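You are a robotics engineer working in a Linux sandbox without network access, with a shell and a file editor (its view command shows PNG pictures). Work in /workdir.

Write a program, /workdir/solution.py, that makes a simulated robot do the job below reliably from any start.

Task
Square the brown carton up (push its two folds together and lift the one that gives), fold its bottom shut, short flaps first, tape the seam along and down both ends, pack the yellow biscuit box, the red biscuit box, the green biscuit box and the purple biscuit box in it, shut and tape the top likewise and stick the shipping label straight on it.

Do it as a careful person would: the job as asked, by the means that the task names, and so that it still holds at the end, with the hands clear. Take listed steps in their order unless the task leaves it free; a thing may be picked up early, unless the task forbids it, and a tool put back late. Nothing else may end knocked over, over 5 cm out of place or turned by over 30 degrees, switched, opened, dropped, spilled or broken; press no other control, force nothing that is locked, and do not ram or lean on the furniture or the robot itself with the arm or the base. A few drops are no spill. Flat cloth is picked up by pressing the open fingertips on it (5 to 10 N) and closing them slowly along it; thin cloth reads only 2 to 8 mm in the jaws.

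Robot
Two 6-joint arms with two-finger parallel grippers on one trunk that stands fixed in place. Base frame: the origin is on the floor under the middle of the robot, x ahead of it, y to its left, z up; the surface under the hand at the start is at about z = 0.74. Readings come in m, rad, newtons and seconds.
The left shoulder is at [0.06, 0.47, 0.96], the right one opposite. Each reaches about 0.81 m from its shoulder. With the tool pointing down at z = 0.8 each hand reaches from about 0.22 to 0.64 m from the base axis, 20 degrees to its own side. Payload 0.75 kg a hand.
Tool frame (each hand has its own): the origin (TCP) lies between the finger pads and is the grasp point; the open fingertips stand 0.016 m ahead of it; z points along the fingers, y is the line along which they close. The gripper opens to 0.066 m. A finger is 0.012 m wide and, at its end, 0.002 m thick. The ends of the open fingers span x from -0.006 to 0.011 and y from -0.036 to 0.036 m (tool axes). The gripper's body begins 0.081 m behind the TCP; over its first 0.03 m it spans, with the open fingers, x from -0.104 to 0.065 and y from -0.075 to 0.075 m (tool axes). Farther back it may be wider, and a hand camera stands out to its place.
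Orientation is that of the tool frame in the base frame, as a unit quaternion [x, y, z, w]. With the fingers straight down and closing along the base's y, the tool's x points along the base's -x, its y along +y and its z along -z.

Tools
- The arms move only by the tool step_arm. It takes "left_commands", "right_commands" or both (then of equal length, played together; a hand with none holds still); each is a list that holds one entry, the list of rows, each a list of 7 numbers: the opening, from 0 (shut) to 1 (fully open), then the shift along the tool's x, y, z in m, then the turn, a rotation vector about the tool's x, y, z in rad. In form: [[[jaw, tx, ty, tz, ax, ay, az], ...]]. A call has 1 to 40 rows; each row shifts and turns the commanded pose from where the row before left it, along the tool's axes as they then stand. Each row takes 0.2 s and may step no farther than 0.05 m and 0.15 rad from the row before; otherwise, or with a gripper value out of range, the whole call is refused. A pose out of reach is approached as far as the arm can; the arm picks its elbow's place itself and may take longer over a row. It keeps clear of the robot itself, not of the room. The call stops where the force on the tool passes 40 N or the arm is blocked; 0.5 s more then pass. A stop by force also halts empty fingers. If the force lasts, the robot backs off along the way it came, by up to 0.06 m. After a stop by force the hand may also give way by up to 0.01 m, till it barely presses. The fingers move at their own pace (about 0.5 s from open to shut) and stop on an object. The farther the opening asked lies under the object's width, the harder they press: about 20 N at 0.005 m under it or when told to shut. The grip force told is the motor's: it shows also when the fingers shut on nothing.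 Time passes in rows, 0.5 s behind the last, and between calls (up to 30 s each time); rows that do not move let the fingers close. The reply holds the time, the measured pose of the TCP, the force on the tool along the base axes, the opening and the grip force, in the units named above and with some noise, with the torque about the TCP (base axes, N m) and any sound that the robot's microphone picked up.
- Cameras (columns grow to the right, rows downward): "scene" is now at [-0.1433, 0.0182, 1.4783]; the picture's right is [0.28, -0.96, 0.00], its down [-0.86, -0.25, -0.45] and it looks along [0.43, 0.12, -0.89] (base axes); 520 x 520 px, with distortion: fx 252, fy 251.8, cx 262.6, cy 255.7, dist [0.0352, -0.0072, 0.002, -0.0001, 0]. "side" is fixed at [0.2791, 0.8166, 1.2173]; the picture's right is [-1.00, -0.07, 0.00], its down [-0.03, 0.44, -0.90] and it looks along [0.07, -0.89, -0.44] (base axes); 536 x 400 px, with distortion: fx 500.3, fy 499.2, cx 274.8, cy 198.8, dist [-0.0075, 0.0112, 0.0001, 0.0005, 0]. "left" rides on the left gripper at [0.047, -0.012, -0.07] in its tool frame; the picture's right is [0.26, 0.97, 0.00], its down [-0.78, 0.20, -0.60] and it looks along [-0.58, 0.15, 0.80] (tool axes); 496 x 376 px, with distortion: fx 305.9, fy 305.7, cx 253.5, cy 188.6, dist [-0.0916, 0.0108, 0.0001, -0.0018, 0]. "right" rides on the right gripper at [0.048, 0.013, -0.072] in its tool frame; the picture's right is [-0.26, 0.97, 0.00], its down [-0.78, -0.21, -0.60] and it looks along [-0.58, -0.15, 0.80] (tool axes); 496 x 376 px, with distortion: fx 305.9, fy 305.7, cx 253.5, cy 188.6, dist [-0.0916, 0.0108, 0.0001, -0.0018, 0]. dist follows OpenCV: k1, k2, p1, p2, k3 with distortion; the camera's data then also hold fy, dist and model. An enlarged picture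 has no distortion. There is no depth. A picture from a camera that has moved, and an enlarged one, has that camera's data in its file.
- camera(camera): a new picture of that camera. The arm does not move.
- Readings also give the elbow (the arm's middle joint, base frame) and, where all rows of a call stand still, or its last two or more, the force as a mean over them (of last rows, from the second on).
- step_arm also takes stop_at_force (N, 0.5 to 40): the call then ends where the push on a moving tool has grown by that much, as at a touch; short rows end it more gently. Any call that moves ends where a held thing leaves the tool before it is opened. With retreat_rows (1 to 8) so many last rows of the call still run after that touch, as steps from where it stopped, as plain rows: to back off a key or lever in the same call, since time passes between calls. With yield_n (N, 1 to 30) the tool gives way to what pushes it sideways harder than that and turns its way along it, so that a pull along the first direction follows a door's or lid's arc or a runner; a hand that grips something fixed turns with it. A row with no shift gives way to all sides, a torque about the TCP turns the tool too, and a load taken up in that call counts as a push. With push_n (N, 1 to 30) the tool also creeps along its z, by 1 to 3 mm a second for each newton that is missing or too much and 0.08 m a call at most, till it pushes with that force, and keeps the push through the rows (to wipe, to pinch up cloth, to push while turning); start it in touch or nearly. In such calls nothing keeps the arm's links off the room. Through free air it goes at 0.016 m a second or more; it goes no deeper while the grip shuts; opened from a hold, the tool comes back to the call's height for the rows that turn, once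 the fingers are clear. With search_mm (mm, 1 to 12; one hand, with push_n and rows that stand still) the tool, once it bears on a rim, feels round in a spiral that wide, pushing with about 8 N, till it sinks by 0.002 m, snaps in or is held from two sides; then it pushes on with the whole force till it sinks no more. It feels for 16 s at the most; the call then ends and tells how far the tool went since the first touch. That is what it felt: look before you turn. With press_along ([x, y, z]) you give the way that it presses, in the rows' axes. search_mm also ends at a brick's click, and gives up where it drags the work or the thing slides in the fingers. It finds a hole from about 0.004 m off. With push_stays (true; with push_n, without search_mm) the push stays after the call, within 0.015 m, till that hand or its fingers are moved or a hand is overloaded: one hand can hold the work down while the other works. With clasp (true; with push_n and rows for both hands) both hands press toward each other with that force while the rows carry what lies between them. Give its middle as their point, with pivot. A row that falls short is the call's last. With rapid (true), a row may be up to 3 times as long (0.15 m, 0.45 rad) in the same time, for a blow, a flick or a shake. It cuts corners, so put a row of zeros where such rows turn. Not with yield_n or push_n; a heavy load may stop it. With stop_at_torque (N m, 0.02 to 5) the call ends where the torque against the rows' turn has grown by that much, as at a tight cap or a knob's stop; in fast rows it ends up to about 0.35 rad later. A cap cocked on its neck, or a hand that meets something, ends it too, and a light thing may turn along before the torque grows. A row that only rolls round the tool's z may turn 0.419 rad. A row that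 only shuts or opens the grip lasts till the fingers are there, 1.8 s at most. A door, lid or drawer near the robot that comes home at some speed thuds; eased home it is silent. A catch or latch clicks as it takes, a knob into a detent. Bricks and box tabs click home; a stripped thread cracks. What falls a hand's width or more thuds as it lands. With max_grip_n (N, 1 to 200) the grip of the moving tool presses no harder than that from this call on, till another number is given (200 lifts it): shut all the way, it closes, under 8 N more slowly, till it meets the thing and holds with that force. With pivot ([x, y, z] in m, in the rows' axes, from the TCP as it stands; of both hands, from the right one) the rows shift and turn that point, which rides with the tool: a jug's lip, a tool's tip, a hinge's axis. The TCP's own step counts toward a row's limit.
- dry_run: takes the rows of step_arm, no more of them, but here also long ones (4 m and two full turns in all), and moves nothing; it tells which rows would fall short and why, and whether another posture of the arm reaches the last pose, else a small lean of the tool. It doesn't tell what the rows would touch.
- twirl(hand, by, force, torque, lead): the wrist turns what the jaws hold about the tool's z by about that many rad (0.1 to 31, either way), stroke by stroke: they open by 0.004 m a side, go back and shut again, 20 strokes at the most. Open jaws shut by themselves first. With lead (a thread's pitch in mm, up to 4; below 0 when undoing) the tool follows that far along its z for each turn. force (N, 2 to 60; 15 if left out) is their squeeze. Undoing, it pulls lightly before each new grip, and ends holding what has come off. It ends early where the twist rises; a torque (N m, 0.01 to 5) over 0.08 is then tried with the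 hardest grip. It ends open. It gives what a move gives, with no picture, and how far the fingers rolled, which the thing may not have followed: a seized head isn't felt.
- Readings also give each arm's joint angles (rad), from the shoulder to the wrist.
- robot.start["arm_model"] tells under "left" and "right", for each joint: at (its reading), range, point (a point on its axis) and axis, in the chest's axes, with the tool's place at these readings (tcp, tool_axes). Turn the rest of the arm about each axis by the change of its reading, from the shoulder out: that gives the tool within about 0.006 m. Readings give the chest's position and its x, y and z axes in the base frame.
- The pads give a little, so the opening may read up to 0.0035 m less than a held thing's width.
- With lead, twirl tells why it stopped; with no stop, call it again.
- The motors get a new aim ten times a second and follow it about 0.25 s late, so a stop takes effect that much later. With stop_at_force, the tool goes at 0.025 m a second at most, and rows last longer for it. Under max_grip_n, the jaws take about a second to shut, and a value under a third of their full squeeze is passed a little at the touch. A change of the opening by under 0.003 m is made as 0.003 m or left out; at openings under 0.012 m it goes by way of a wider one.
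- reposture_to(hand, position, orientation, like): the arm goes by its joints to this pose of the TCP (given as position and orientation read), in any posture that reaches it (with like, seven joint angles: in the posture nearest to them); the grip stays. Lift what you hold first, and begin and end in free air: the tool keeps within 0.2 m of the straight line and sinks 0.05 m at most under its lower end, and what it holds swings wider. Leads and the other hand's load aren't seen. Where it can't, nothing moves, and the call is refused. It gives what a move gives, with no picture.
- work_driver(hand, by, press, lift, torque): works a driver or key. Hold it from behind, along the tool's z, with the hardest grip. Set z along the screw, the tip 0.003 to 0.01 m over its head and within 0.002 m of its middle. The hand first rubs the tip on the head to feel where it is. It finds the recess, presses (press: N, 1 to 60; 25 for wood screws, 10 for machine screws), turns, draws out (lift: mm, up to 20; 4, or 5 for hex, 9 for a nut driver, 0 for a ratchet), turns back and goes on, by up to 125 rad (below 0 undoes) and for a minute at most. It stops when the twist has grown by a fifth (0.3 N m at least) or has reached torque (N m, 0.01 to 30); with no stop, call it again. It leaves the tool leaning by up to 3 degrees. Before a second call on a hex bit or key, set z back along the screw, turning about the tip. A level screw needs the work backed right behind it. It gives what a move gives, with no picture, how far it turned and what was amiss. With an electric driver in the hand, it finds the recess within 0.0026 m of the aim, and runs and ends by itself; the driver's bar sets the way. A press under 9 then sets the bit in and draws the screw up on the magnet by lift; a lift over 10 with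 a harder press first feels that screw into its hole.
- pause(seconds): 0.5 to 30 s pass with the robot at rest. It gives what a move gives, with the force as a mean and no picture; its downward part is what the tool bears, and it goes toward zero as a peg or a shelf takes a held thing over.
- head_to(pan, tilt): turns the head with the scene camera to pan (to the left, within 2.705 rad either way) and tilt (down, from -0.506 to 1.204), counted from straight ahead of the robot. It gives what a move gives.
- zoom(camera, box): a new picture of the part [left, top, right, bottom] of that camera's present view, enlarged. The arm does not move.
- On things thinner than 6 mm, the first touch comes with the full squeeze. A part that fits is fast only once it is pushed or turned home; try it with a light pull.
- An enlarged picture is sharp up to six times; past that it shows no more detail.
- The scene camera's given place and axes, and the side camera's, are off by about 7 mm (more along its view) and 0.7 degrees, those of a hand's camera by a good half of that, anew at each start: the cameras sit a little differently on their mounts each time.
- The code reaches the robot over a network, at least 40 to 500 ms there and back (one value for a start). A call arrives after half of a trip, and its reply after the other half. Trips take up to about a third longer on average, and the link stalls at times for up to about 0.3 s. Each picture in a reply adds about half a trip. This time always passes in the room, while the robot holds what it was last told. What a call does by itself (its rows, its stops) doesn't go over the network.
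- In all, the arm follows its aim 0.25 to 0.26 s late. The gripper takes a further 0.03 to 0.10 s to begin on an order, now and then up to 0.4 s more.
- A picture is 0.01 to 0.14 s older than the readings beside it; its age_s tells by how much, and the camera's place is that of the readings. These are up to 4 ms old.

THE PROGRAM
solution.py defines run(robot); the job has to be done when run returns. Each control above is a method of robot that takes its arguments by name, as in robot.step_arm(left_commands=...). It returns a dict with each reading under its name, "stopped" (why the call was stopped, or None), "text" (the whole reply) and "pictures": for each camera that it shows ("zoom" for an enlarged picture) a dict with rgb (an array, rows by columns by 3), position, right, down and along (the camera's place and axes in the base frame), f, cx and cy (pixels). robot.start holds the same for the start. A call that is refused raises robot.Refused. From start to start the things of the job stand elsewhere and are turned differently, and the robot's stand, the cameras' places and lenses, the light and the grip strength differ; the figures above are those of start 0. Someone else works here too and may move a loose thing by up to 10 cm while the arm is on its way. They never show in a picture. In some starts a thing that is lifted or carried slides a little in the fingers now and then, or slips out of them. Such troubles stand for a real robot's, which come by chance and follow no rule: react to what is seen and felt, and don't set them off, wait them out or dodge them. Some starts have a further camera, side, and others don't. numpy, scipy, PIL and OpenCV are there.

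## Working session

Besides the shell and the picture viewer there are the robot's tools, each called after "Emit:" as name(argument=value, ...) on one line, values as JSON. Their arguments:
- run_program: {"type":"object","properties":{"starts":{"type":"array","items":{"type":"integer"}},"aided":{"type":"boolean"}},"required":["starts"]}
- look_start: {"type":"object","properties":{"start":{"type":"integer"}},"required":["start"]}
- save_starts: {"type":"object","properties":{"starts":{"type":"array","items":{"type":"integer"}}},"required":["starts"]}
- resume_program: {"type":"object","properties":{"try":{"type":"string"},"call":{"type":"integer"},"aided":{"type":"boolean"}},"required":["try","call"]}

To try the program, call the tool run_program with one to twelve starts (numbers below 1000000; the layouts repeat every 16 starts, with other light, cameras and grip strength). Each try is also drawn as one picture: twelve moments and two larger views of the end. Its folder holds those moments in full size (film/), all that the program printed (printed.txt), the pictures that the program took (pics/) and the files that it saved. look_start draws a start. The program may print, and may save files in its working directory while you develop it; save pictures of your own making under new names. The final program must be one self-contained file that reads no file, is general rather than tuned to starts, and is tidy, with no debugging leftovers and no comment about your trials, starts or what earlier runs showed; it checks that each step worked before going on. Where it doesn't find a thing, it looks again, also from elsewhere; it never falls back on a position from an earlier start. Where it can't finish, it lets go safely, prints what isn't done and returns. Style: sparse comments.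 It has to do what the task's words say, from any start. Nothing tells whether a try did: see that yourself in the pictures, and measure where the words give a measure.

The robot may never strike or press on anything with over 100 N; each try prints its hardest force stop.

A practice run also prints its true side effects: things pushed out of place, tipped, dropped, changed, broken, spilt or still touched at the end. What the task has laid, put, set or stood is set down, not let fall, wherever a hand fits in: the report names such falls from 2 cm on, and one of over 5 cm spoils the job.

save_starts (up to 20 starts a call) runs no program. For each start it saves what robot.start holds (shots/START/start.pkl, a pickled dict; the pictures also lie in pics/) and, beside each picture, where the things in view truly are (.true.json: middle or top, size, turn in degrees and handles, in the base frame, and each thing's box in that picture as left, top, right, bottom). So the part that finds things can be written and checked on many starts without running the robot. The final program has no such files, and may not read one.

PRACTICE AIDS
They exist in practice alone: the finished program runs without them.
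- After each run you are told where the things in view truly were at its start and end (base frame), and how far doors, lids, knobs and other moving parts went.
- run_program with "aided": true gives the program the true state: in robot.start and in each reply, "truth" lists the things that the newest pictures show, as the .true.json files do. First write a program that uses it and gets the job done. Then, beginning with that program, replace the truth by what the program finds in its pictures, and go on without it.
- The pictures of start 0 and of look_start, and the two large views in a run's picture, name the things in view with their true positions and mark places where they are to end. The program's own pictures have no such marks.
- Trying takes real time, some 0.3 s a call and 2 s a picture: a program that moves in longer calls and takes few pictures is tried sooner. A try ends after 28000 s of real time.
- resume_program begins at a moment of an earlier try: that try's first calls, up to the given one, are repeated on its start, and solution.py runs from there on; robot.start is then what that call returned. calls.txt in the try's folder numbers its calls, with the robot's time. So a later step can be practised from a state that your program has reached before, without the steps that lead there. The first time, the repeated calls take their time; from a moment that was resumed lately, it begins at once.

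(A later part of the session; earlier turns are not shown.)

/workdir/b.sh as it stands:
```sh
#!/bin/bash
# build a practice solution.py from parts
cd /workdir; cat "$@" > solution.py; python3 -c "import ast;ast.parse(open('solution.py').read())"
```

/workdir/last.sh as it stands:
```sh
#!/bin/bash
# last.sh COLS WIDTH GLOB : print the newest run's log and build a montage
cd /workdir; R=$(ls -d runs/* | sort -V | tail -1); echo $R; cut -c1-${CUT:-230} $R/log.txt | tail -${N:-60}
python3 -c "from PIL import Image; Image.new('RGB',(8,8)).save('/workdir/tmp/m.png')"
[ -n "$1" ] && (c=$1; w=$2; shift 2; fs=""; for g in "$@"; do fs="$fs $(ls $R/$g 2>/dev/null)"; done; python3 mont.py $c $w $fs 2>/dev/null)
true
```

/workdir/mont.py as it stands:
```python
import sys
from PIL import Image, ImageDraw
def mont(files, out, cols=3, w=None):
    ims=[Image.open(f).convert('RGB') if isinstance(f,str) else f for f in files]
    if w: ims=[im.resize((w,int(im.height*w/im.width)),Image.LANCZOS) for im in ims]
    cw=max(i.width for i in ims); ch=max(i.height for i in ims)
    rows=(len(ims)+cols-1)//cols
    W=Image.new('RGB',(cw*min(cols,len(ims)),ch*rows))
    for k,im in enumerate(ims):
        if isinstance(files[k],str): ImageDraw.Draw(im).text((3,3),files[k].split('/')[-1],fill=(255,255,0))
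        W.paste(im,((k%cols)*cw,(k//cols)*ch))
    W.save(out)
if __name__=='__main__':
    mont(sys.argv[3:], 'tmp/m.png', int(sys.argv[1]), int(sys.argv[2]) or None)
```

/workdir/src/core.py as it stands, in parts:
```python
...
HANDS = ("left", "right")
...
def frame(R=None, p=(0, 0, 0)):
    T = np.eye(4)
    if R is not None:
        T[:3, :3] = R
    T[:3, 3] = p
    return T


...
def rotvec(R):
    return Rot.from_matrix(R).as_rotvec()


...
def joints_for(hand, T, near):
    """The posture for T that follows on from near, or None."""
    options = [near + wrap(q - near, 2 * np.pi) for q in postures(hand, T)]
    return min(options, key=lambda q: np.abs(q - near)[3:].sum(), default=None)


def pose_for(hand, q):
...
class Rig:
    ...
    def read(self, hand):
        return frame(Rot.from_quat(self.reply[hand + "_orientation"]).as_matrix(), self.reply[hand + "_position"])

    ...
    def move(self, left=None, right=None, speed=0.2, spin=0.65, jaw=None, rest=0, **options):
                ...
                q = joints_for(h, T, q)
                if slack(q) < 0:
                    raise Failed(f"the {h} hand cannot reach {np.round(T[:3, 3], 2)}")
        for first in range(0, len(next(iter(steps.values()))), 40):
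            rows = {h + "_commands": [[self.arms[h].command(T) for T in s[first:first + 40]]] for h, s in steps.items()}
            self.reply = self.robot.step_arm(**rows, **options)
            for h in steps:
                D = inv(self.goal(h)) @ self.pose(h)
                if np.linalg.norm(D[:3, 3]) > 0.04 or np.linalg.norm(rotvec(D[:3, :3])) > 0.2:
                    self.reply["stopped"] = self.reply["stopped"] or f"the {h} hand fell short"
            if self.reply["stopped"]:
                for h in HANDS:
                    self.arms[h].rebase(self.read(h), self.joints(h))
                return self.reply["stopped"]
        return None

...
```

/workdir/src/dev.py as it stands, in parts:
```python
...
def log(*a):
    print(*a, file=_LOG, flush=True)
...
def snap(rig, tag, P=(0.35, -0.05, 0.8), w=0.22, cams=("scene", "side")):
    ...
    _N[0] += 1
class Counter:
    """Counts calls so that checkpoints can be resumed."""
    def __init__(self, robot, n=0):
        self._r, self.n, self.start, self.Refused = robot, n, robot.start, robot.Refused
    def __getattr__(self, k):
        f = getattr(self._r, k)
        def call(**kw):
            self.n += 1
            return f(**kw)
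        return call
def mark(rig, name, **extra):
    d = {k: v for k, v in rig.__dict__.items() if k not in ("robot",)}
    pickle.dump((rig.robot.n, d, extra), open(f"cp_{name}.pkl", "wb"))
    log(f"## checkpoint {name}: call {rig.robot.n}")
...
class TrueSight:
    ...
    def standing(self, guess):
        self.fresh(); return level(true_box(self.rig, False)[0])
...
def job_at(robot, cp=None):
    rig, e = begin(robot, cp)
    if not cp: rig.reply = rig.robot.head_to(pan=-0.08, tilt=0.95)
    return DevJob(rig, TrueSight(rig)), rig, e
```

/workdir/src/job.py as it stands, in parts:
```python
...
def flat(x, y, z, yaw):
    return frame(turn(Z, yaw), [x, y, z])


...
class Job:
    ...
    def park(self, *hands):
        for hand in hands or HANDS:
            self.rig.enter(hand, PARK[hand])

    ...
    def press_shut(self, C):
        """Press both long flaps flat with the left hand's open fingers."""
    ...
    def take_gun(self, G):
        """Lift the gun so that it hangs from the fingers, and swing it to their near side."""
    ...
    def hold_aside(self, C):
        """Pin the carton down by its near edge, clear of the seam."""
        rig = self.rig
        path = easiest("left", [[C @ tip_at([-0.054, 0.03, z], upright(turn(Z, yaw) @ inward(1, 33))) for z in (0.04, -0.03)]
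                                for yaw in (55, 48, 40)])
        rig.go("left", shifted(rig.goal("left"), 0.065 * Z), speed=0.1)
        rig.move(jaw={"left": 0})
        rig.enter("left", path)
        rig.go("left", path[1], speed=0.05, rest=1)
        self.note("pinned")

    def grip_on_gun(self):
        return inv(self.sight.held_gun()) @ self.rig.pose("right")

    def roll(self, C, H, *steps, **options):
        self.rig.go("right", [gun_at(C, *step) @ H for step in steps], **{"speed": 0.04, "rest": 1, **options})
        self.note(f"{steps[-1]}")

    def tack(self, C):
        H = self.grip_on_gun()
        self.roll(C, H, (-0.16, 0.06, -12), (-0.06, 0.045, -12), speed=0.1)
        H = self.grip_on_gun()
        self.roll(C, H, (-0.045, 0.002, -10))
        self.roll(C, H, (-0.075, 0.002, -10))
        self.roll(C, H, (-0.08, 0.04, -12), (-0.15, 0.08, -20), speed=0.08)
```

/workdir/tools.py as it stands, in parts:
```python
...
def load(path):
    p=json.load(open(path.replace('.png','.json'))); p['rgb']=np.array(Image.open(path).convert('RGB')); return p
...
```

```bash
cd /workdir && cat > src/exp.py <<'E'
def go(robot):
    j, rig, e = job_at(robot, "053_start3/cp_long.pkl"); D = e["C"]
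    j.park("right"); j.press_shut(D); D = j.C = j.sight.standing(D)
    G = flat(0.29, -0.344, 0.769, 0); j.take_gun(G); mark(rig, "gun", C=D, G=G)
    snap(rig, "gun", P=(0.33, -0.15, 0.9), w=0.3)
    j.tack(D); snap(rig, "tack", P=(0.33, -0.1, 0.9), w=0.2)
    j.hold_aside(D); mark(rig, "aside", C=D, G=G)
    snap(rig, "aside", P=(0.33, -0.1, 0.9), w=0.2)
E
./b.sh src/core.py src/room.py src/job.py src/dev.py src/exp.py
```

```text
(no output)
```

Emit:
resume_program(try="runs/053_start3", call=92, aided=true)

```text
start 3: the program ran to its end; ended at 255 s after 46 calls; force stops 0; side effects: parcel is still touched; parcel front bottom is still touched; parcel gun is still touched; picture: runs/054_start3/film.png
truly, at the start (base frame, m): brown carton middle [0.33, 0.002, 0.742], turned -90.0 degrees; yellow biscuit box middle [0.529, 0.051, 0.756], turned -179.0 degrees; brown carton inside top [0.29, 0.002, 0.811], turned -90.0 degrees; red biscuit box middle [0.515, -0.021, 0.756], turned -1.0 degrees; green biscuit box middle [0.515, -0.105, 0.756], turned 1.0 degrees; purple biscuit box middle [0.541, -0.204, 0.756], turned 139.0 degrees; shipping label middle [0.433, 0.2, 0.815], turned -90.0 degrees; brown carton back wall middle [0.33, -0.132, 0.75], turned to 178.0 degrees (shut 90.0, open 0.0); brown carton right wall middle [0.33, -0.165, 0.744], turned to 2.0 degrees (shut 90.0, open 0.0); brown carton back bottom flap middle [0.25, -0.132, 0.75], turned to 0.0 degrees (shut 90.0, open 0.0); brown carton back top flap middle [0.41, -0.132, 0.75], turned to 0.0 degrees (shut 90.0, open 0.0); brown carton right bottom flap middle [0.254, -0.165, 0.744], turned to -0.0 degrees (shut 90.0, open 0.0); brown carton right top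 flap middle [0.406, -0.165, 0.744], turned to -0.0 degrees (shut 90.0, open 0.0); brown carton left bottom flap middle [0.254, 0.035, 0.748], turned to 0.0 degrees (shut 90.0, open 0.0); brown carton front bottom flap middle [0.25, 0.002, 0.742], turned to 0.0 degrees (shut 90.0, open 0.0); red tape gun middle [0.383, -0.327, 0.769], turned 0.0 degrees
truly, at the end (base frame, m): brown carton middle [0.262, -0.097, 0.854], turned -61.0 degrees; yellow biscuit box middle [0.529, 0.051, 0.756], turned -179.0 degrees; brown carton inside top [0.322, -0.064, 0.893], turned -61.0 degrees; red biscuit box middle [0.515, -0.021, 0.756], turned -1.0 degrees; green biscuit box middle [0.515, -0.105, 0.756], turned 1.0 degrees; purple biscuit box middle [0.541, -0.204, 0.756], turned 139.0 degrees; shipping label middle [0.433, 0.2, 0.815], turned -90.0 degrees; brown carton front bottom flap middle [0.291, -0.081, 0.906], turned to 78.5 degrees (shut 90.0, open 0.0); brown carton left bottom flap middle [0.29, -0.008, 0.896], turned to 89.3 degrees (shut 90.0, open 0.0); brown carton back bottom flap middle [0.357, -0.052, 0.906], turned to 78.6 degrees (shut 90.0, open 0.0); brown carton left wall middle [0.275, 0.022, 0.854], turned to 87.2 degrees (shut 90.0, open 0.0); brown carton right bottom flap middle [0.358, -0.125, 0.896], turned to 89.3 degrees (shut 90.0, open 0.0); red tape gun middle [0.399, -0.211, 1.124], turned 125.0 degrees; brown carton front top flap middle [0.261, -0.098, 0.774], turned to -2.9 degrees (shut 90.0, open 0.0); brown carton back wall middle [0.386, -0.036, 0.854], turned to 92.8 degrees (shut 90.0, open 0.0); brown carton right wall middle [0.374, -0.156, 0.854], turned to 87.2 degrees (shut 90.0, open 0.0)
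truly, parts that move: brown carton back wall turns from 90 (shut) to 0 (open) degrees: 178 at the start, 45 to 178 on the way, 92.8 at the end; brown carton right wall turns from 90 (shut) to 0 (open) degrees: 2 at the start, 2 to 135 on the way, 87.2 at the end; brown carton back bottom flap turns from 90 (shut) to 0 (open) degrees: 0 at the start, -1.5 to 90.4 on the way, 78.6 at the end; brown carton back top flap turns from 90 (shut) to 0 (open) degrees: 0 at the start, 0 to 1.1 on the way, 0.6 at the end; brown carton right bottom flap turns from 90 (shut) to 0 (open) degrees: -0 at the start, -1.1 to 141.7 on the way, 89.3 at the end; brown carton right top flap turns from 90 (shut) to 0 (open) degrees: -0 at the start, -0 to -0 on the way, -0 at the end; brown carton left bottom flap turns from 90 (shut) to 0 (open) degrees: 0 at the start, -1.8 to 141.1 on the way, 89.3 at the end; brown carton front bottom flap turns from 90 (shut) to 0 (open) degrees: 0 at the start, -6.1 to 90.4 on the way, 78.5 at the end
```

```bash
cd /workdir && CUT=250 ./last.sh 2 600 's*.png'
```

```text
runs/054_start3
100 pressed: lag [ -8   8 -31] [-1  0 -3] o 42.9 26.5 box [ 0.319 -0.069  0.854] yaw 29 z[ 0.  0. -1.] th 87.2 bb=90 fb=89 lb=90 rb=90 bt=1 lt=-0  
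110 gripped: lag [ -8   9 -31] [0 0 0] o 42.9 21.8 box [ 0.319 -0.069  0.854] yaw 29 z[-0.  0. -1.] th 87.2 bb=90 fb=89 lb=90 rb=90 lt=-0  
113 hanging: lag [ -8   9 -31] [-2  7  6] o 42.9 21.8 box [ 0.319 -0.069  0.854] yaw 29 z[-0.  0. -1.] th 87.2 bb=90 fb=89 lb=90 rb=90 lt=-0 psi -24 pry 1 roller [ -67 -322  -69] lean 11  
115 swung: lag [ -8   9 -31] [0 4 8] o 42.9 21.8 box [ 0.319 -0.069  0.854] yaw 29 z[-0.  0. -1.] th 87.2 bb=90 fb=89 lb=90 rb=90 lt=-0 psi 21 pry 1 roller [-129 -286  -91] lean 2  
## checkpoint gun: call 116
121 (-0.06, 0.045, -12): lag [ -7  10 -31] [-7  4 10] o 42.9 21.8 box [ 0.319 -0.069  0.854] yaw 29 z[-0.  0. -1.] th 87.2 bb=90 fb=89 lb=90 rb=90 lt=-0 psi 21 pry 0 roller [ -2 -72  31] lean -10  
124 (-0.045, 0.002, -10): lag [ -7  10 -31] [ -9   8 -13] o 42.9 21.8 box [ 0.319 -0.069  0.854] yaw 29 z[-0. -0. -1.] th 87.2 bb=90 fb=90 lb=90 rb=90 lt=-0 psi 23 pry -1 roller [  5 -62  14] lean -9  heard: rip
126 (-0.075, 0.002, -10): lag [ -7  10 -31] [ -2  -1 -12] o 42.9 21.8 box [ 0.319 -0.069  0.854] yaw 29 z[-0.  0. -1.] th 87.2 bb=90 fb=90 lb=90 rb=90 lt=-0 psi 23 pry 1 roller [  5 -69  14] lean -12  heard: rip
128 (-0.15, 0.08, -20): lag [ -7  10 -31] [-8  8 10] o 42.9 21.8 box [ 0.319 -0.069  0.854] yaw 29 z[-0.  0. -1.] th 87.2 bb=90 fb=90 lb=90 rb=90 lt=-0 psi 22 pry 1 roller [  -7 -162   74] lean -20  heard: snap
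135 pinned: lag [0 0 0] [0 0 0] o 0.0 21.8 box [ 0.324 -0.067  0.854] yaw 29 z[ 0.  0. -1.] th 87.2 bb=79 fb=78 lb=89 rb=89 ft=-3 psi 22 pry 1 roller [  -7 -162   74] lean -20 the left hand fell short 
## checkpoint aside: call 136
```

View /workdir/tmp/m.png

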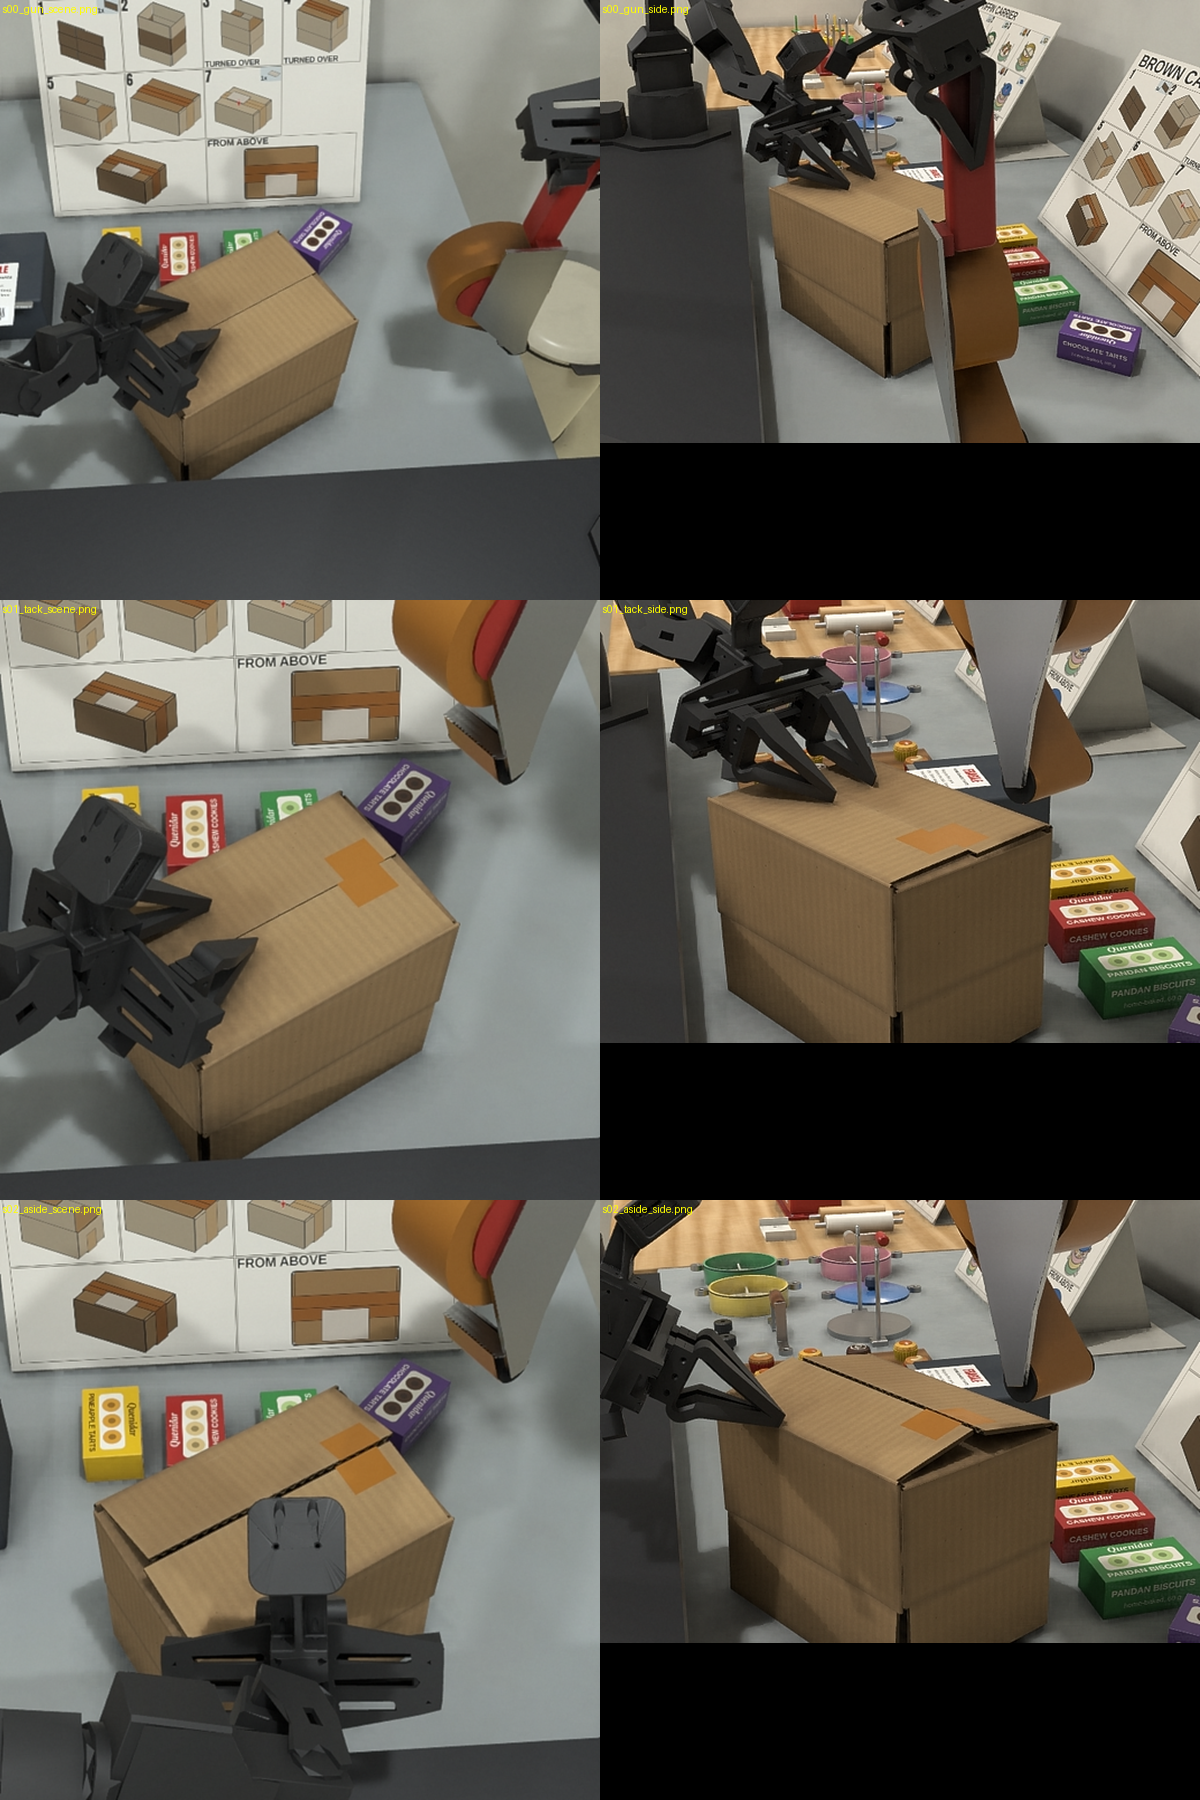

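```bash
cd /workdir && sed -i 's/> 0.04 or np.linalg.norm(rotvec(D\[:3, :3\])) > 0.2:/> 0.075 or np.linalg.norm(rotvec(D[:3, :3])) > 0.3:/' src/core.py && sed -i 's/C @ tip_at(\[-0.054, 0.03, z\]/C @ tip_at([-0.046, 0.02, z]/' src/job.py && cat > src/exp.py <<'E'
def go(robot):
    j, rig, e = job_at(robot, "054_start3/cp_gun.pkl"); D = j.C = e["C"]; G = e["G"]
    j.tack(D); mark(rig, "tacked", C=D, G=G)
    j.hold_aside(D); D = j.C = j.sight.standing(D); mark(rig, "aside", C=D, G=G)
    H = j.grip_on_gun()
    j.roll(D, H, (0, 0.05, -20), (0.14, 0.045, -22), speed=0.1)
    snap(rig, "over", P=(0.33, -0.05, 0.9), w=0.2)
    H = j.grip_on_gun()
    j.roll(D, H, (0.14, 0.0, -15), (0.135, -0.04, -8))
    mark(rig, "left", C=D, G=G)
    H = j.grip_on_gun()
    for y, l in ((0.105, -4), (0.09, 0), (0.075, 3), (0.06, 5)):
        j.roll(D, H, (y, -0.04, l))
    snap(rig, "wall", P=(0.33, -0.05, 0.9), w=0.2)
    j.roll(D, H, (0.06, -0.02, 3))
    j.roll(D, H, (0.07, 0.0, 0))
    j.roll(D, H, (0.08, 0.002, -5))
    j.roll(D, H, (0.04, 0.0, -5))
    snap(rig, "top", P=(0.33, -0.05, 0.9), w=0.2)
E
./b.sh src/core.py src/room.py src/job.py src/dev.py src/exp.py
```

```text
(no output)
```

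Emit:
resume_program(try="runs/054_start3", call=116, aided=true)

```text
start 3: the program ran to its end; ended at 233 s after 1 calls; force stops 0; side effects: parcel back bottom is still touched; parcel front bottom is still touched; picture: runs/055_start3/film.png
truly, at the start (base frame, m): brown carton middle [0.33, 0.002, 0.742], turned -90.0 degrees; yellow biscuit box middle [0.529, 0.051, 0.756], turned -179.0 degrees; brown carton inside top [0.29, 0.002, 0.811], turned -90.0 degrees; red biscuit box middle [0.515, -0.021, 0.756], turned -1.0 degrees; green biscuit box middle [0.515, -0.105, 0.756], turned 1.0 degrees; purple biscuit box middle [0.541, -0.204, 0.756], turned 139.0 degrees; shipping label middle [0.433, 0.2, 0.815], turned -90.0 degrees; brown carton back wall middle [0.33, -0.132, 0.75], turned to 178.0 degrees (shut 90.0, open 0.0); brown carton right wall middle [0.33, -0.165, 0.744], turned to 2.0 degrees (shut 90.0, open 0.0); brown carton back bottom flap middle [0.25, -0.132, 0.75], turned to 0.0 degrees (shut 90.0, open 0.0); brown carton back top flap middle [0.41, -0.132, 0.75], turned to 0.0 degrees (shut 90.0, open 0.0); brown carton right bottom flap middle [0.254, -0.165, 0.744], turned to -0.0 degrees (shut 90.0, open 0.0); brown carton right top flap middle [0.406, -0.165, 0.744], turned to -0.0 degrees (shut 90.0, open 0.0); brown carton left bottom flap middle [0.254, 0.035, 0.748], turned to 0.0 degrees (shut 90.0, open 0.0); brown carton front bottom flap middle [0.25, 0.002, 0.742], turned to 0.0 degrees (shut 90.0, open 0.0); red tape gun middle [0.383, -0.327, 0.769], turned 0.0 degrees
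truly, at the end (base frame, m): brown carton middle [0.257, -0.101, 0.854], turned -61.0 degrees; yellow biscuit box middle [0.529, 0.051, 0.756], turned -179.0 degrees; brown carton inside top [0.317, -0.067, 0.894], turned -61.0 degrees; red biscuit box middle [0.515, -0.021, 0.756], turned -1.0 degrees; green biscuit box middle [0.515, -0.105, 0.756], turned 1.0 degrees; purple biscuit box middle [0.541, -0.204, 0.756], turned 139.0 degrees; shipping label middle [0.433, 0.2, 0.815], turned -90.0 degrees; brown carton left bottom flap middle [0.284, -0.011, 0.896], turned to 89.5 degrees (shut 90.0, open 0.0); brown carton back bottom flap middle [0.351, -0.055, 0.905], turned to 81.0 degrees (shut 90.0, open 0.0); brown carton front bottom flap middle [0.286, -0.084, 0.904], turned to 82.6 degrees (shut 90.0, open 0.0); brown carton left wall middle [0.269, 0.019, 0.854], turned to 87.2 degrees (shut 90.0, open 0.0); brown carton back wall middle [0.381, -0.038, 0.854], turned to 92.8 degrees (shut 90.0, open 0.0); brown carton right bottom flap middle [0.353, -0.127, 0.896], turned to 89.4 degrees (shut 90.0, open 0.0); brown carton left top flap middle [0.269, 0.019, 0.778], turned to -0.0 degrees (shut 90.0, open 0.0); brown carton right wall middle [0.369, -0.158, 0.854], turned to 87.2 degrees (shut 90.0, open 0.0); brown carton front top flap middle [0.257, -0.1, 0.774], turned to 0.7 degrees (shut 90.0, open 0.0)
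truly, parts that move: brown carton back wall turns from 90 (shut) to 0 (open) degrees: 178 at the start, 92.8 to 178 on the way, 92.8 at the end; brown carton right wall turns from 90 (shut) to 0 (open) degrees: 2 at the start, 2 to 87.2 on the way, 87.2 at the end; brown carton back bottom flap turns from 90 (shut) to 0 (open) degrees: 0 at the start, 0 to 90.3 on the way, 81 at the end; brown carton back top flap turns from 90 (shut) to 0 (open) degrees: 0 at the start, 0 to 0 on the way, 0 at the end; brown carton right bottom flap turns from 90 (shut) to 0 (open) degrees: -0 at the start, -0 to 90 on the way, 89.4 at the end; brown carton right top flap turns from 90 (shut) to 0 (open) degrees: -0 at the start, -0 to -0 on the way, -0 at the end; brown carton left bottom flap turns from 90 (shut) to 0 (open) degrees: 0 at the start, 0 to 90 on the way, 89.5 at the end; brown carton front bottom flap turns from 90 (shut) to 0 (open) degrees: 0 at the start, 0 to 89.3 on the way, 82.6 at the end
```

```bash
cd /workdir && CUT=250 ./last.sh 2 500 's*.png'
```

```text
runs/055_start3
FAILED KeyError('red tape gun') [('go', 773), ('tack', 625), ('grip_on_gun', 618), ('held_gun', 749), ('true_gun', 730)]
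```

View /workdir/tmp/m.png

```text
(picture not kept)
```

```bash
cd /workdir && sed -n '90,120p' runs/054_start3/calls.txt | cut -c1-150; tail -5 runs/055_start3/calls.txt | cut -c1-150; cat runs/055_start3/printed.txt | head; ls runs/055_start3/film; python3 mont.py 2 600 $(ls runs/055_start3/film/* | tail -2) $(ls runs/055_start3/pics/*.png | tail -1)
```

```text
90 199.3 s step_arm
91 199.4 s zoom
92 199.6 s zoom
93 203.2 s step_arm
94 204.3 s step_arm
95 206.4 s step_arm
96 207.4 s step_arm
97 208.4 s step_arm
98 210.4 s step_arm
99 211.6 s step_arm
100 213.0 s step_arm
101 213.1 s zoom
102 213.2 s zoom
103 214.7 s step_arm
104 215.9 s step_arm
105 217.1 s step_arm
106 218.1 s step_arm
107 219.5 s step_arm
108 220.5 s step_arm
109 221.5 s step_arm
110 222.9 s step_arm
111 223.0 s zoom
112 226.9 s step_arm
113 229.7 s step_arm
114 229.8 s zoom
115 234.4 s step_arm
116 234.5 s zoom
117 234.7 s zoom
118 235.0 s camera
119 235.2 s zoom
120 235.5 s zoom
113 228.2 s step_arm
114 228.3 s zoom
115 232.9 s step_arm
116 233.0 s zoom
117 233.2 s zoom
00_199s.png
01_199s.png
02_210s.png
03_210s.png
04_210s.png
05_222s.png
06_222s.png
07_233s.png
08_233s.png
09_233s.png
10_233s.png
11_233s.png
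```

View /workdir/tmp/m.png

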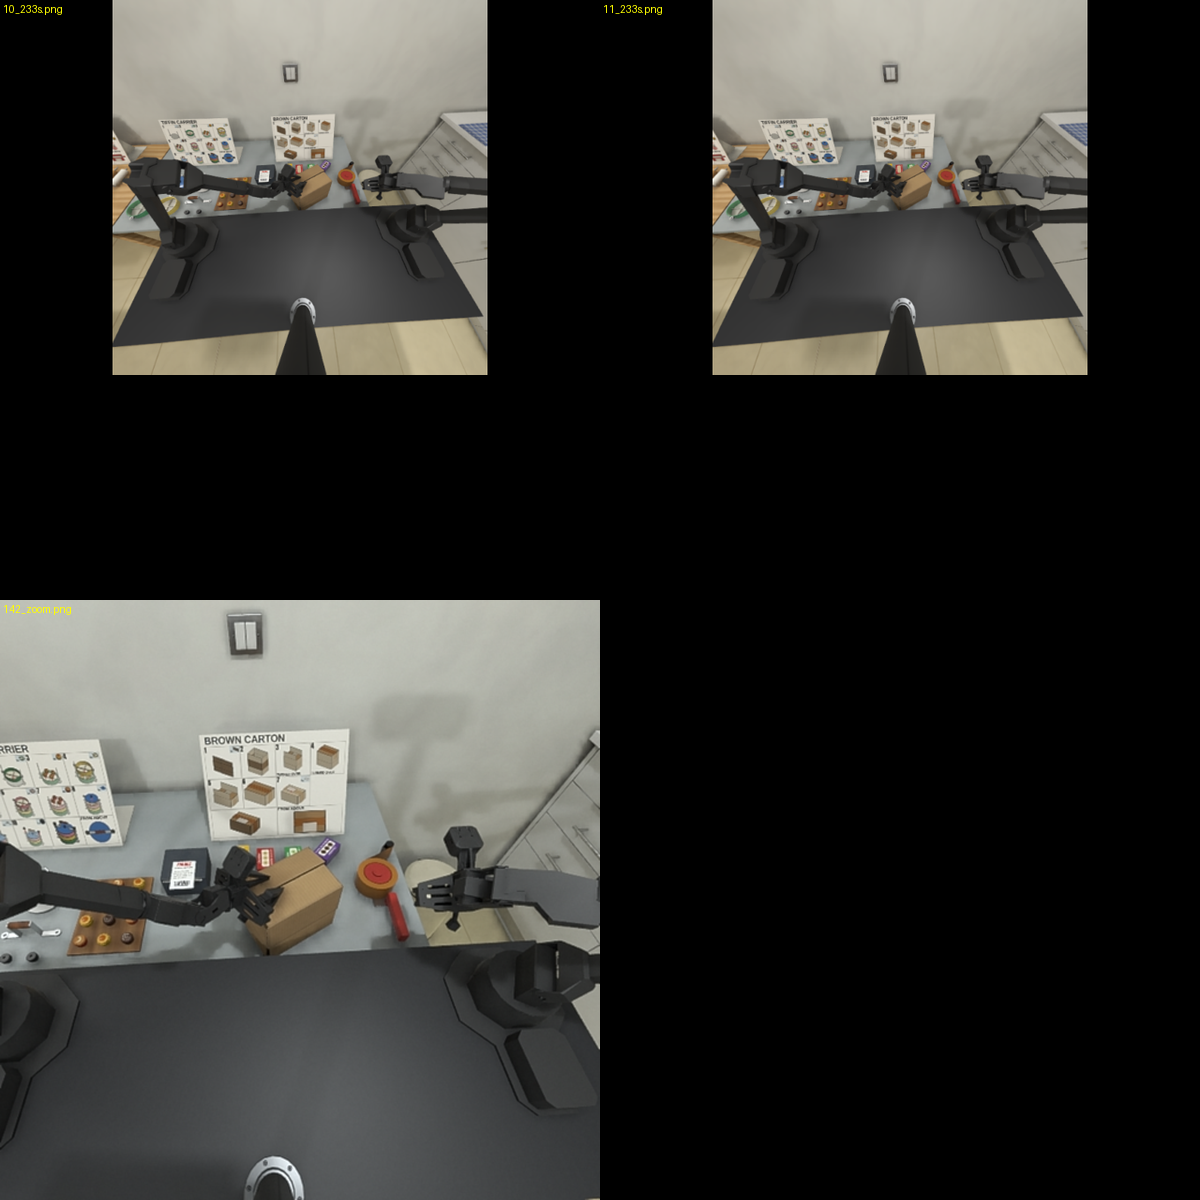

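```bash
cd /workdir && paste <(cut -c1-40 runs/053_start3/calls.txt) <(cut -c1-40 runs/054_start3/calls.txt) <(cut -c1-60 runs/055_start3/calls.txt) | sed -n '1,3p;86,116p'; head -c 600 runs/055_start3/printed.txt; ls runs/055_start3 runs/055_start3/pics | head -30
```

```text
1 1.1 s head_to	1 1.1 s head_to	1 1.1 s head_to
2 3.1 s step_arm	2 3.1 s step_arm	2 3.1 s step_arm
3 5.2 s step_arm	3 5.2 s step_arm	3 5.2 s step_arm
86 167.4 s zoom	86 167.4 s zoom	86 167.4 s zoom
87 193.1 s pause	87 193.1 s pause	87 193.1 s pause
88 195.9 s step_arm	88 195.9 s step_arm	88 195.9 s step_arm
89 197.5 s step_arm	89 197.5 s step_arm	89 197.5 s step_arm
90 199.3 s step_arm	90 199.3 s step_arm	90 199.3 s step_arm
91 199.4 s zoom	91 199.4 s zoom	91 199.4 s zoom
92 199.6 s zoom	92 199.6 s zoom	92 199.6 s zoom
93 203.2 s step_arm	93 203.2 s step_arm	93 203.2 s step_arm
94 204.3 s step_arm	94 204.3 s step_arm	94 204.3 s step_arm
95 206.3 s step_arm	95 206.4 s step_arm	95 206.4 s step_arm
96 207.2 s step_arm	96 207.4 s step_arm	96 207.4 s step_arm
97 208.2 s step_arm	97 208.4 s step_arm	97 208.4 s step_arm
98 210.0 s step_arm	98 210.4 s step_arm	98 210.4 s step_arm
99 211.2 s step_arm	99 211.6 s step_arm	99 211.6 s step_arm
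100 212.7 s step_arm	100 213.0 s step_arm	100 213.0 s step_arm
101 212.8 s zoom	101 213.1 s zoom	101 213.1 s zoom
102 212.9 s zoom	102 213.2 s zoom	102 213.2 s zoom
103 213.1 s zoom	103 214.7 s step_arm	103 214.7 s step_arm
	104 215.9 s step_arm	104 215.9 s step_arm
	105 217.1 s step_arm	105 217.1 s step_arm
	106 218.1 s step_arm	106 218.1 s step_arm
	107 219.5 s step_arm	107 219.5 s step_arm
	108 220.5 s step_arm	108 220.5 s step_arm
	109 221.5 s step_arm	109 221.5 s step_arm
	110 222.9 s step_arm	110 222.9 s step_arm
	111 223.0 s zoom	111 223.0 s zoom
	112 226.9 s step_arm	112 225.4 s step_arm
	113 229.7 s step_arm	113 228.2 s step_arm
	114 229.8 s zoom	114 228.3 s zoom
	115 234.4 s step_arm	115 232.9 s step_arm
	116 234.5 s zoom	116 233.0 s zoom
runs/055_start3:
calls.txt
film
film.png
log.txt
pics
printed.txt
solution.py

runs/055_start3/pics:
141_zoom.json
141_zoom.png
142_zoom.json
142_zoom.png
```

```bash
cd /workdir && python3 - <<'E'
s=open('src/dev.py').read()
s=s.replace("""            return f(**kw)
        return call""","""            r = f(**kw)
            if r.get("stopped"): log(f"   !! call {self.n} {k} stopped:", r["stopped"], heard_in(r))
            return r
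        return call""")
s=s.replace("class Counter:","""def heard_in(r):
    return " ".join(l for l in r["text"].split("\\n") if l.startswith("heard"))
class Counter:""")
open('src/dev.py','w').write(s)
s=open('src/exp.py').read()
s=s.replace("""job_at(robot, "054_start3/cp_gun.pkl"); D = j.C = e["C"]; G = e["G"]
""","""job_at(robot, "053_start3/cp_long.pkl"); D = e["C"]
    j.park("right"); j.press_shut(D); D = j.C = j.sight.standing(D)
    G = flat(0.29, -0.344, 0.769, 0); j.take_gun(G); mark(rig, "gun", C=D, G=G)
""")
open('src/exp.py','w').write(s)
E
./b.sh src/core.py src/room.py src/job.py src/dev.py src/exp.py
```

```text
(no output)
```

Emit:
resume_program(try="runs/053_start3", call=92, aided=true)

```text
start 3: the program ran to its end; ended at 268 s after 62 calls; force stops 0; side effects: parcel is still touched; parcel front bottom is still touched; parcel gun is still touched; parcel gun does not stay where it was left; picture: runs/056_start3/film.png
truly, at the start (base frame, m): brown carton middle [0.33, 0.002, 0.742], turned -90.0 degrees; yellow biscuit box middle [0.529, 0.051, 0.756], turned -179.0 degrees; brown carton inside top [0.29, 0.002, 0.811], turned -90.0 degrees; red biscuit box middle [0.515, -0.021, 0.756], turned -1.0 degrees; green biscuit box middle [0.515, -0.105, 0.756], turned 1.0 degrees; purple biscuit box middle [0.541, -0.204, 0.756], turned 139.0 degrees; shipping label middle [0.433, 0.2, 0.815], turned -90.0 degrees; brown carton back wall middle [0.33, -0.132, 0.75], turned to 178.0 degrees (shut 90.0, open 0.0); brown carton right wall middle [0.33, -0.165, 0.744], turned to 2.0 degrees (shut 90.0, open 0.0); brown carton back bottom flap middle [0.25, -0.132, 0.75], turned to 0.0 degrees (shut 90.0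, open 0.0); brown carton back top flap middle [0.41, -0.132, 0.75], turned to 0.0 degrees (shut 90.0, open 0.0); brown carton right bottom flap middle [0.254, -0.165, 0.744], turned to -0.0 degrees (shut 90.0, open 0.0); brown carton right top flap middle [0.406, -0.165, 0.744], turned to -0.0 degrees (shut 90.0, open 0.0); brown carton left bottom flap middle [0.254, 0.035, 0.748], turned to 0.0 degrees (shut 90.0, open 0.0); brown carton front bottom flap middle [0.25, 0.002, 0.742], turned to 0.0 degrees (shut 90.0, open 0.0); red tape gun middle [0.383, -0.327, 0.769], turned 0.0 degrees
truly, at the end (base frame, m): brown carton middle [0.268, -0.095, 0.854], turned -61.0 degrees; yellow biscuit box middle [0.529, 0.051, 0.756], turned -179.0 degrees; brown carton inside top [0.329, -0.062, 0.893], turned -61.0 degrees; red biscuit box middle [0.515, -0.021, 0.756], turned -1.0 degrees; green biscuit box middle [0.515, -0.105, 0.756], turned 1.0 degrees; purple biscuit box middle [0.541, -0.204, 0.756], turned 139.0 degrees; shipping label middle [0.433, 0.2, 0.815], turned -90.0 degrees; brown carton front bottom flap middle [0.298, -0.079, 0.906], turned to 78.4 degrees (shut 90.0, open 0.0); brown carton left bottom flap middle [0.296, -0.006, 0.896], turned to 89.3 degrees (shut 90.0, open 0.0); brown carton back bottom flap middle [0.363, -0.051, 0.906], turned to 78.5 degrees (shut 90.0, open 0.0); brown carton right bottom flap middle [0.364, -0.123, 0.896], turned to 89.3 degrees (shut 90.0, open 0.0); brown carton left wall middle [0.281, 0.025, 0.854], turned to 87.1 degrees (shut 90.0, open 0.0); red tape gun middle [0.248, 0.067, 1.011], turned 98.0 degrees; brown carton front top flap middle [0.265, -0.097, 0.774], turned to -6.6 degrees (shut 90.0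, open 0.0); brown carton right wall middle [0.38, -0.154, 0.854], turned to 87.1 degrees (shut 90.0, open 0.0); brown carton back wall middle [0.393, -0.034, 0.854], turned to 92.9 degrees (shut 90.0, open 0.0)
truly, parts that move: brown carton back wall turns from 90 (shut) to 0 (open) degrees: 178 at the start, 92.8 to 178 on the way, 92.9 at the end; brown carton right wall turns from 90 (shut) to 0 (open) degrees: 2 at the start, 2 to 87.2 on the way, 87.1 at the end; brown carton back bottom flap turns from 90 (shut) to 0 (open) degrees: 0 at the start, 0 to 90.4 on the way, 78.5 at the end; brown carton back top flap turns from 90 (shut) to 0 (open) degrees: 0 at the start, 0 to 0 on the way, 0 at the end; brown carton right bottom flap turns from 90 (shut) to 0 (open) degrees: -0 at the start, -0 to 90.1 on the way, 89.3 at the end; brown carton right top flap turns from 90 (shut) to 0 (open) degrees: -0 at the start, -0 to -0 on the way, -0 at the end; brown carton left bottom flap turns from 90 (shut) to 0 (open) degrees: 0 at the start, 0 to 90.1 on the way, 89.3 at the end; brown carton front bottom flap turns from 90 (shut) to 0 (open) degrees: 0 at the start, 0 to 90.4 on the way, 78.4 at the end
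```

```bash
cd /workdir && CUT=250 ./last.sh 2 500 's*.png'
```

```text
runs/056_start3
100 pressed: lag [ -8   8 -31] [-1 -1 -2] o 42.9 26.5 box [ 0.319 -0.069  0.854] yaw 29 z[-0.  0. -1.] th 87.2 bb=90 fb=89 lb=90 rb=90 ft=0 lt=-0  
110 gripped: lag [ -8   9 -31] [0 0 0] o 42.9 21.8 box [ 0.319 -0.069  0.854] yaw 29 z[-0.  0. -1.] th 87.2 bb=90 fb=89 lb=90 rb=90 lt=-0  
113 hanging: lag [ -9   9 -31] [0 2 7] o 42.9 21.8 box [ 0.319 -0.069  0.854] yaw 29 z[-0.  0. -1.] th 87.1 bb=90 fb=89 lb=90 rb=90 lt=-0 psi -25 pry 1 roller [ -60 -318  -67] lean 12  
115 swung: lag [ -9   9 -31] [2 3 8] o 42.9 21.8 box [ 0.319 -0.069  0.854] yaw 29 z[-0.  0. -1.] th 87.1 bb=90 fb=89 lb=90 rb=90 lt=-0 psi 22 pry 0 roller [-133 -282  -91] lean 1  
## checkpoint gun: call 116
118 (-0.06, 0.045, -12): lag [ -9  10 -31] [-4  3 10] o 42.9 21.8 box [ 0.319 -0.069  0.854] yaw 29 z[-0.  0. -1.] th 87.1 bb=90 fb=89 lb=90 rb=90 lt=-0 psi 22 pry 1 roller [  0 -66  34] lean -11  
121 (-0.045, 0.002, -10): lag [ -9  10 -31] [ -7   5 -12] o 42.9 21.8 box [ 0.319 -0.069  0.854] yaw 29 z[-0.  0. -1.] th 87.1 bb=90 fb=90 lb=90 rb=90 lt=-0 psi 23 pry 0 roller [  7 -59  14] lean -9  heard: rip
123 (-0.075, 0.002, -10): lag [ -9  10 -31] [  1  -4 -11] o 42.9 21.8 box [ 0.319 -0.069  0.854] yaw 29 z[-0.  0. -1.] th 87.1 bb=90 fb=90 lb=90 rb=90 lt=-0 psi 22 pry 0 roller [  4 -68  14] lean -11  heard: rip
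125 (-0.15, 0.08, -20): lag [ -9   9 -31] [-5  5  8] o 42.9 21.8 box [ 0.319 -0.069  0.854] yaw 29 z[-0.  0. -1.] th 87.1 bb=90 fb=89 lb=90 rb=90 lt=-0 psi 21 pry 1 roller [  -3 -157   76] lean -20  heard: snap
## checkpoint tacked: call 126
130 pinned: lag [  4  16 -39] [-5  5  7] o 0.0 21.8 box [ 0.329 -0.064  0.854] yaw 29 z[ 0. -0. -1.] th 87.1 bb=79 fb=78 lb=89 rb=89 ft=-6 psi 22 pry 1 roller [  -3 -157   77] lean -20  
## checkpoint aside: call 132
134 (0.14, 0.045, -22): lag [  4  17 -39] [-6  2 12] o 0.0 21.8 box [ 0.329 -0.064  0.854] yaw 29 z[ 0. -0. -1.] th 87.1 bb=78 fb=78 lb=89 rb=89 ft=-6 psi 22 pry -1 roller [ -3 121  24] lean -18  
140 (0.135, -0.04, -8): lag [  4  17 -39] [-5  1 11] o 0.0 21.8 box [ 0.329 -0.064  0.854] yaw 29 z[ 0. -0. -1.] th 87.1 bb=78 fb=78 lb=89 rb=89 ft=-6 psi 22 pry 0 roller [  1 122 -53] lean -6  
## checkpoint left: call 141
143 (0.105, -0.04, -4): lag [  4  17 -39] [ 5 -5  8] o 0.0 21.8 box [ 0.329 -0.064  0.854] yaw 29 z[ 0.  0. -1.] th 87.1 bb=78 fb=78 lb=89 rb=89 ft=-6 psi 22 pry 2 roller [ -2 116 -49] lean -5  
145 (0.09, -0.04, 0): lag [  4  17 -39] [ 6 -6  8] o 0.0 22.6 box [ 0.33  -0.064  0.854] yaw 29 z[ 0. -0. -1.] th 87.1 bb=78 fb=78 lb=89 rb=89 ft=-6 psi 22 pry 4 roller [ -1 116 -51] lean -4  
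147 (0.075, -0.04, 3): lag [  4  17 -39] [ 11 -10   7] o 0.0 23.0 box [ 0.33  -0.064  0.854] yaw 29 z[ 0.  0. -1.] th 87.1 bb=78 fb=78 lb=89 rb=89 ft=-6 psi 21 pry 5 roller [  1 115 -51] lean -3  
149 (0.06, -0.04, 5): lag [  4  17 -39] [ 19 -16  11] o 0.0 23.8 box [ 0.33  -0.064  0.854] yaw 29 z[ 0.  0. -1.] th 87.1 bb=78 fb=78 lb=89 rb=89 ft=-7 psi 21 pry 6 roller [ -4 115 -57] lean -2  
153 (0.06, -0.02, 3): lag [  4  17 -39] [ 19 -14   9] o 0.0 23.8 box [ 0.33  -0.065  0.854] yaw 29 z[-0.  0. -1.] th 87.1 bb=78 fb=78 lb=89 rb=89 ft=-7 psi 21 pry 6 roller [ -4 114 -33] lean -5  heard: rip
FAILED Failed('the right hand cannot reach [0.28 0.03 1.13]') [('go', 792), ('roll', 621), ('go', 280), ('move', 265)]
```

View /workdir/tmp/m.png

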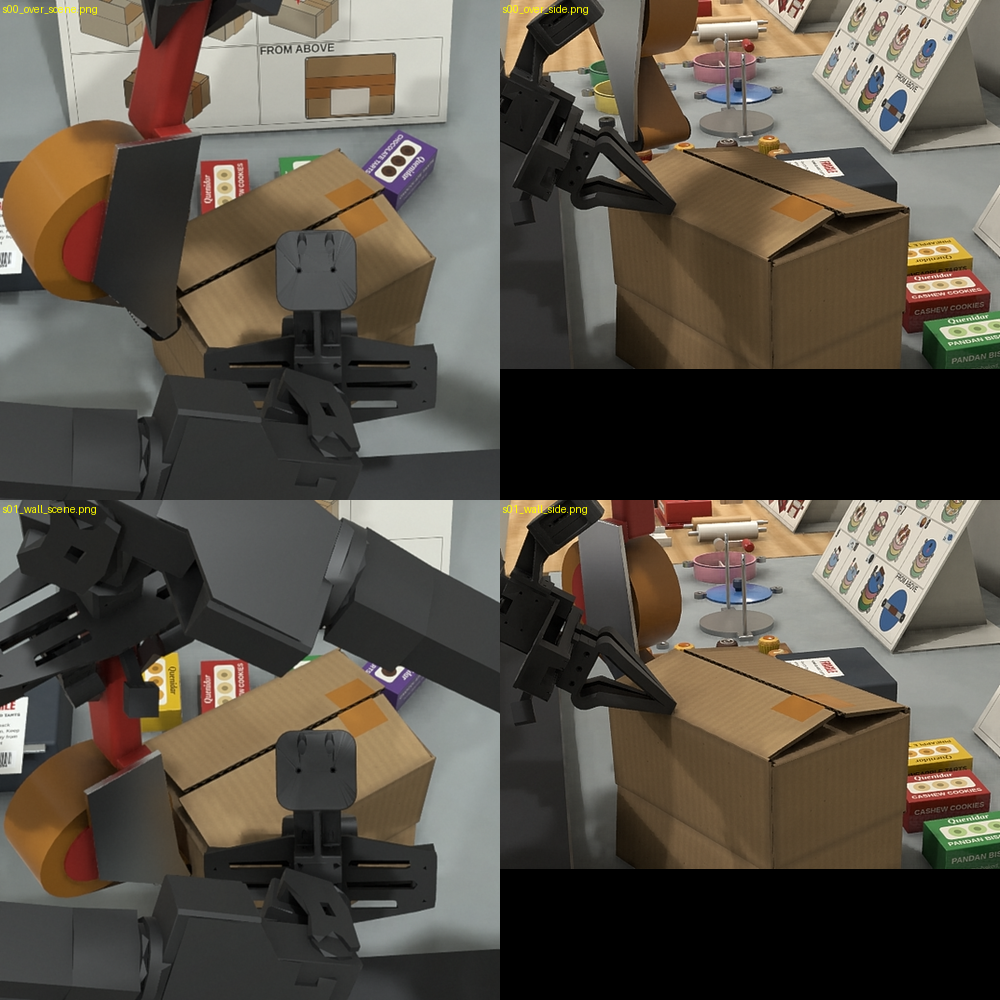

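```bash
cd /workdir && cat > tmp/st.py <<'E'
exec(open('tmp/ld.py').read())
import glob
def jac(hand,q):
    T=pose_for(hand,q); J=[]
    for j in range(6):
        d=np.zeros(6); d[j]=1e-5; U=pose_for(hand,q+d)
        J.append(np.r_[(U[:3,3]-T[:3,3]),rotvec(U[:3,:3]@T[:3,:3].T)]/1e-5)
    return np.array(J).T
A=[];B=[]
for f in sorted(glob.glob('runs/0[2-5]*/cp_*.pkl')):
    try: n,d,e=pickle.load(open(f,'rb'))
    except Exception as ex: continue
    r=d['reply']
    for h in HANDS:
        a=d['arms'][h]; q=np.delete(np.array(r[h+'_joint angles']),2)
        T=frame(Rot.from_quat(r[h+'_orientation']).as_matrix(), r[h+'_position'])
        qm=joints_for(h,T,q); qc=joints_for(h,a.cmd,q)
        tau=jac(h,q).T@np.r_[r[h+'_ft_force'],r[h+'_torque']]
        A.append(qc-qm);B.append(tau)
A=np.array(A);B=np.array(B); print(len(A))
for j in range(6):
    k,c=np.polyfit(A[:,j],B[:,j],1); print(j,round(k,1),round(c,2),'res',np.std(B[:,j]-k*A[:,j]-c).round(3),'range',A[:,j].min().round(3),A[:,j].max().round(3))
E
python3 tmp/st.py
```

```text
84
0 -0.8 -0.15 res 0.808 range -0.679 0.045
1 -0.8 -1.2 res 4.228 range -0.03 0.898
2 -1.6 -1.19 res 3.05 range -1.033 0.032
3 -0.6 -0.0 res 0.897 range -0.517 1.378
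4 -0.6 -0.39 res 1.401 range -1.381 0.796
5 -0.0 -0.02 res 0.128 range -0.923 1.364
```

```bash
cd /workdir && cat >> tmp/st.py <<'E'
ok=np.abs(A).max(1)<0.25; A=A[ok];B=B[ok]; print(ok.sum())
for j in range(6):
    k,c=np.polyfit(A[:,j],B[:,j],1); print(j,round(k,1),round(c,2),'res',np.std(B[:,j]-k*A[:,j]-c).round(3),'range',A[:,j].min().round(3),A[:,j].max().round(3))
    o=np.argsort(A[:,j]); i=np.r_[o[:3],o[-4:]]; print('   ',A[i,j].round(3),B[i,j].round(2))
E
python3 tmp/st.py | tail -13
```

```text
80
0 -55.4 -0.22 res 0.684 range -0.041 0.019
    [-0.041 -0.017 -0.016  0.014  0.016  0.017  0.019] [ 3.47 -0.73 -0.49 -0.32 -1.68 -1.41 -2.7 ]
1 -184.1 -0.65 res 2.279 range -0.03 0.049
    [-0.03  -0.022 -0.022  0.044  0.044  0.049  0.049] [  1.48   1.92  -0.84  -9.88 -10.06 -12.88 -12.27]
2 -171.6 -0.36 res 1.842 range -0.027 0.032
    [-0.027 -0.022 -0.02   0.03   0.03   0.031  0.032] [ 2.66  4.64  4.33 -6.28 -6.34 -7.01 -6.91]
3 -50.6 -0.14 res 0.599 range -0.046 0.054
    [-0.046 -0.026 -0.023  0.02   0.025  0.05   0.054] [ 2.71  1.    1.12 -0.   -1.51 -3.36 -3.49]
4 -81.9 -0.27 res 1.234 range -0.023 0.025
    [-0.023 -0.021 -0.016  0.016  0.023  0.023  0.025] [ 4.27  2.09 -0.06 -1.23 -2.99 -3.06 -3.04]
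5 -9.2 -0.02 res 0.103 range -0.016 0.031
    [-0.016 -0.015 -0.015  0.018  0.02   0.022  0.031] [-0.02  0.08  0.08 -0.33 -0.25 -0.05 -0.26]
```

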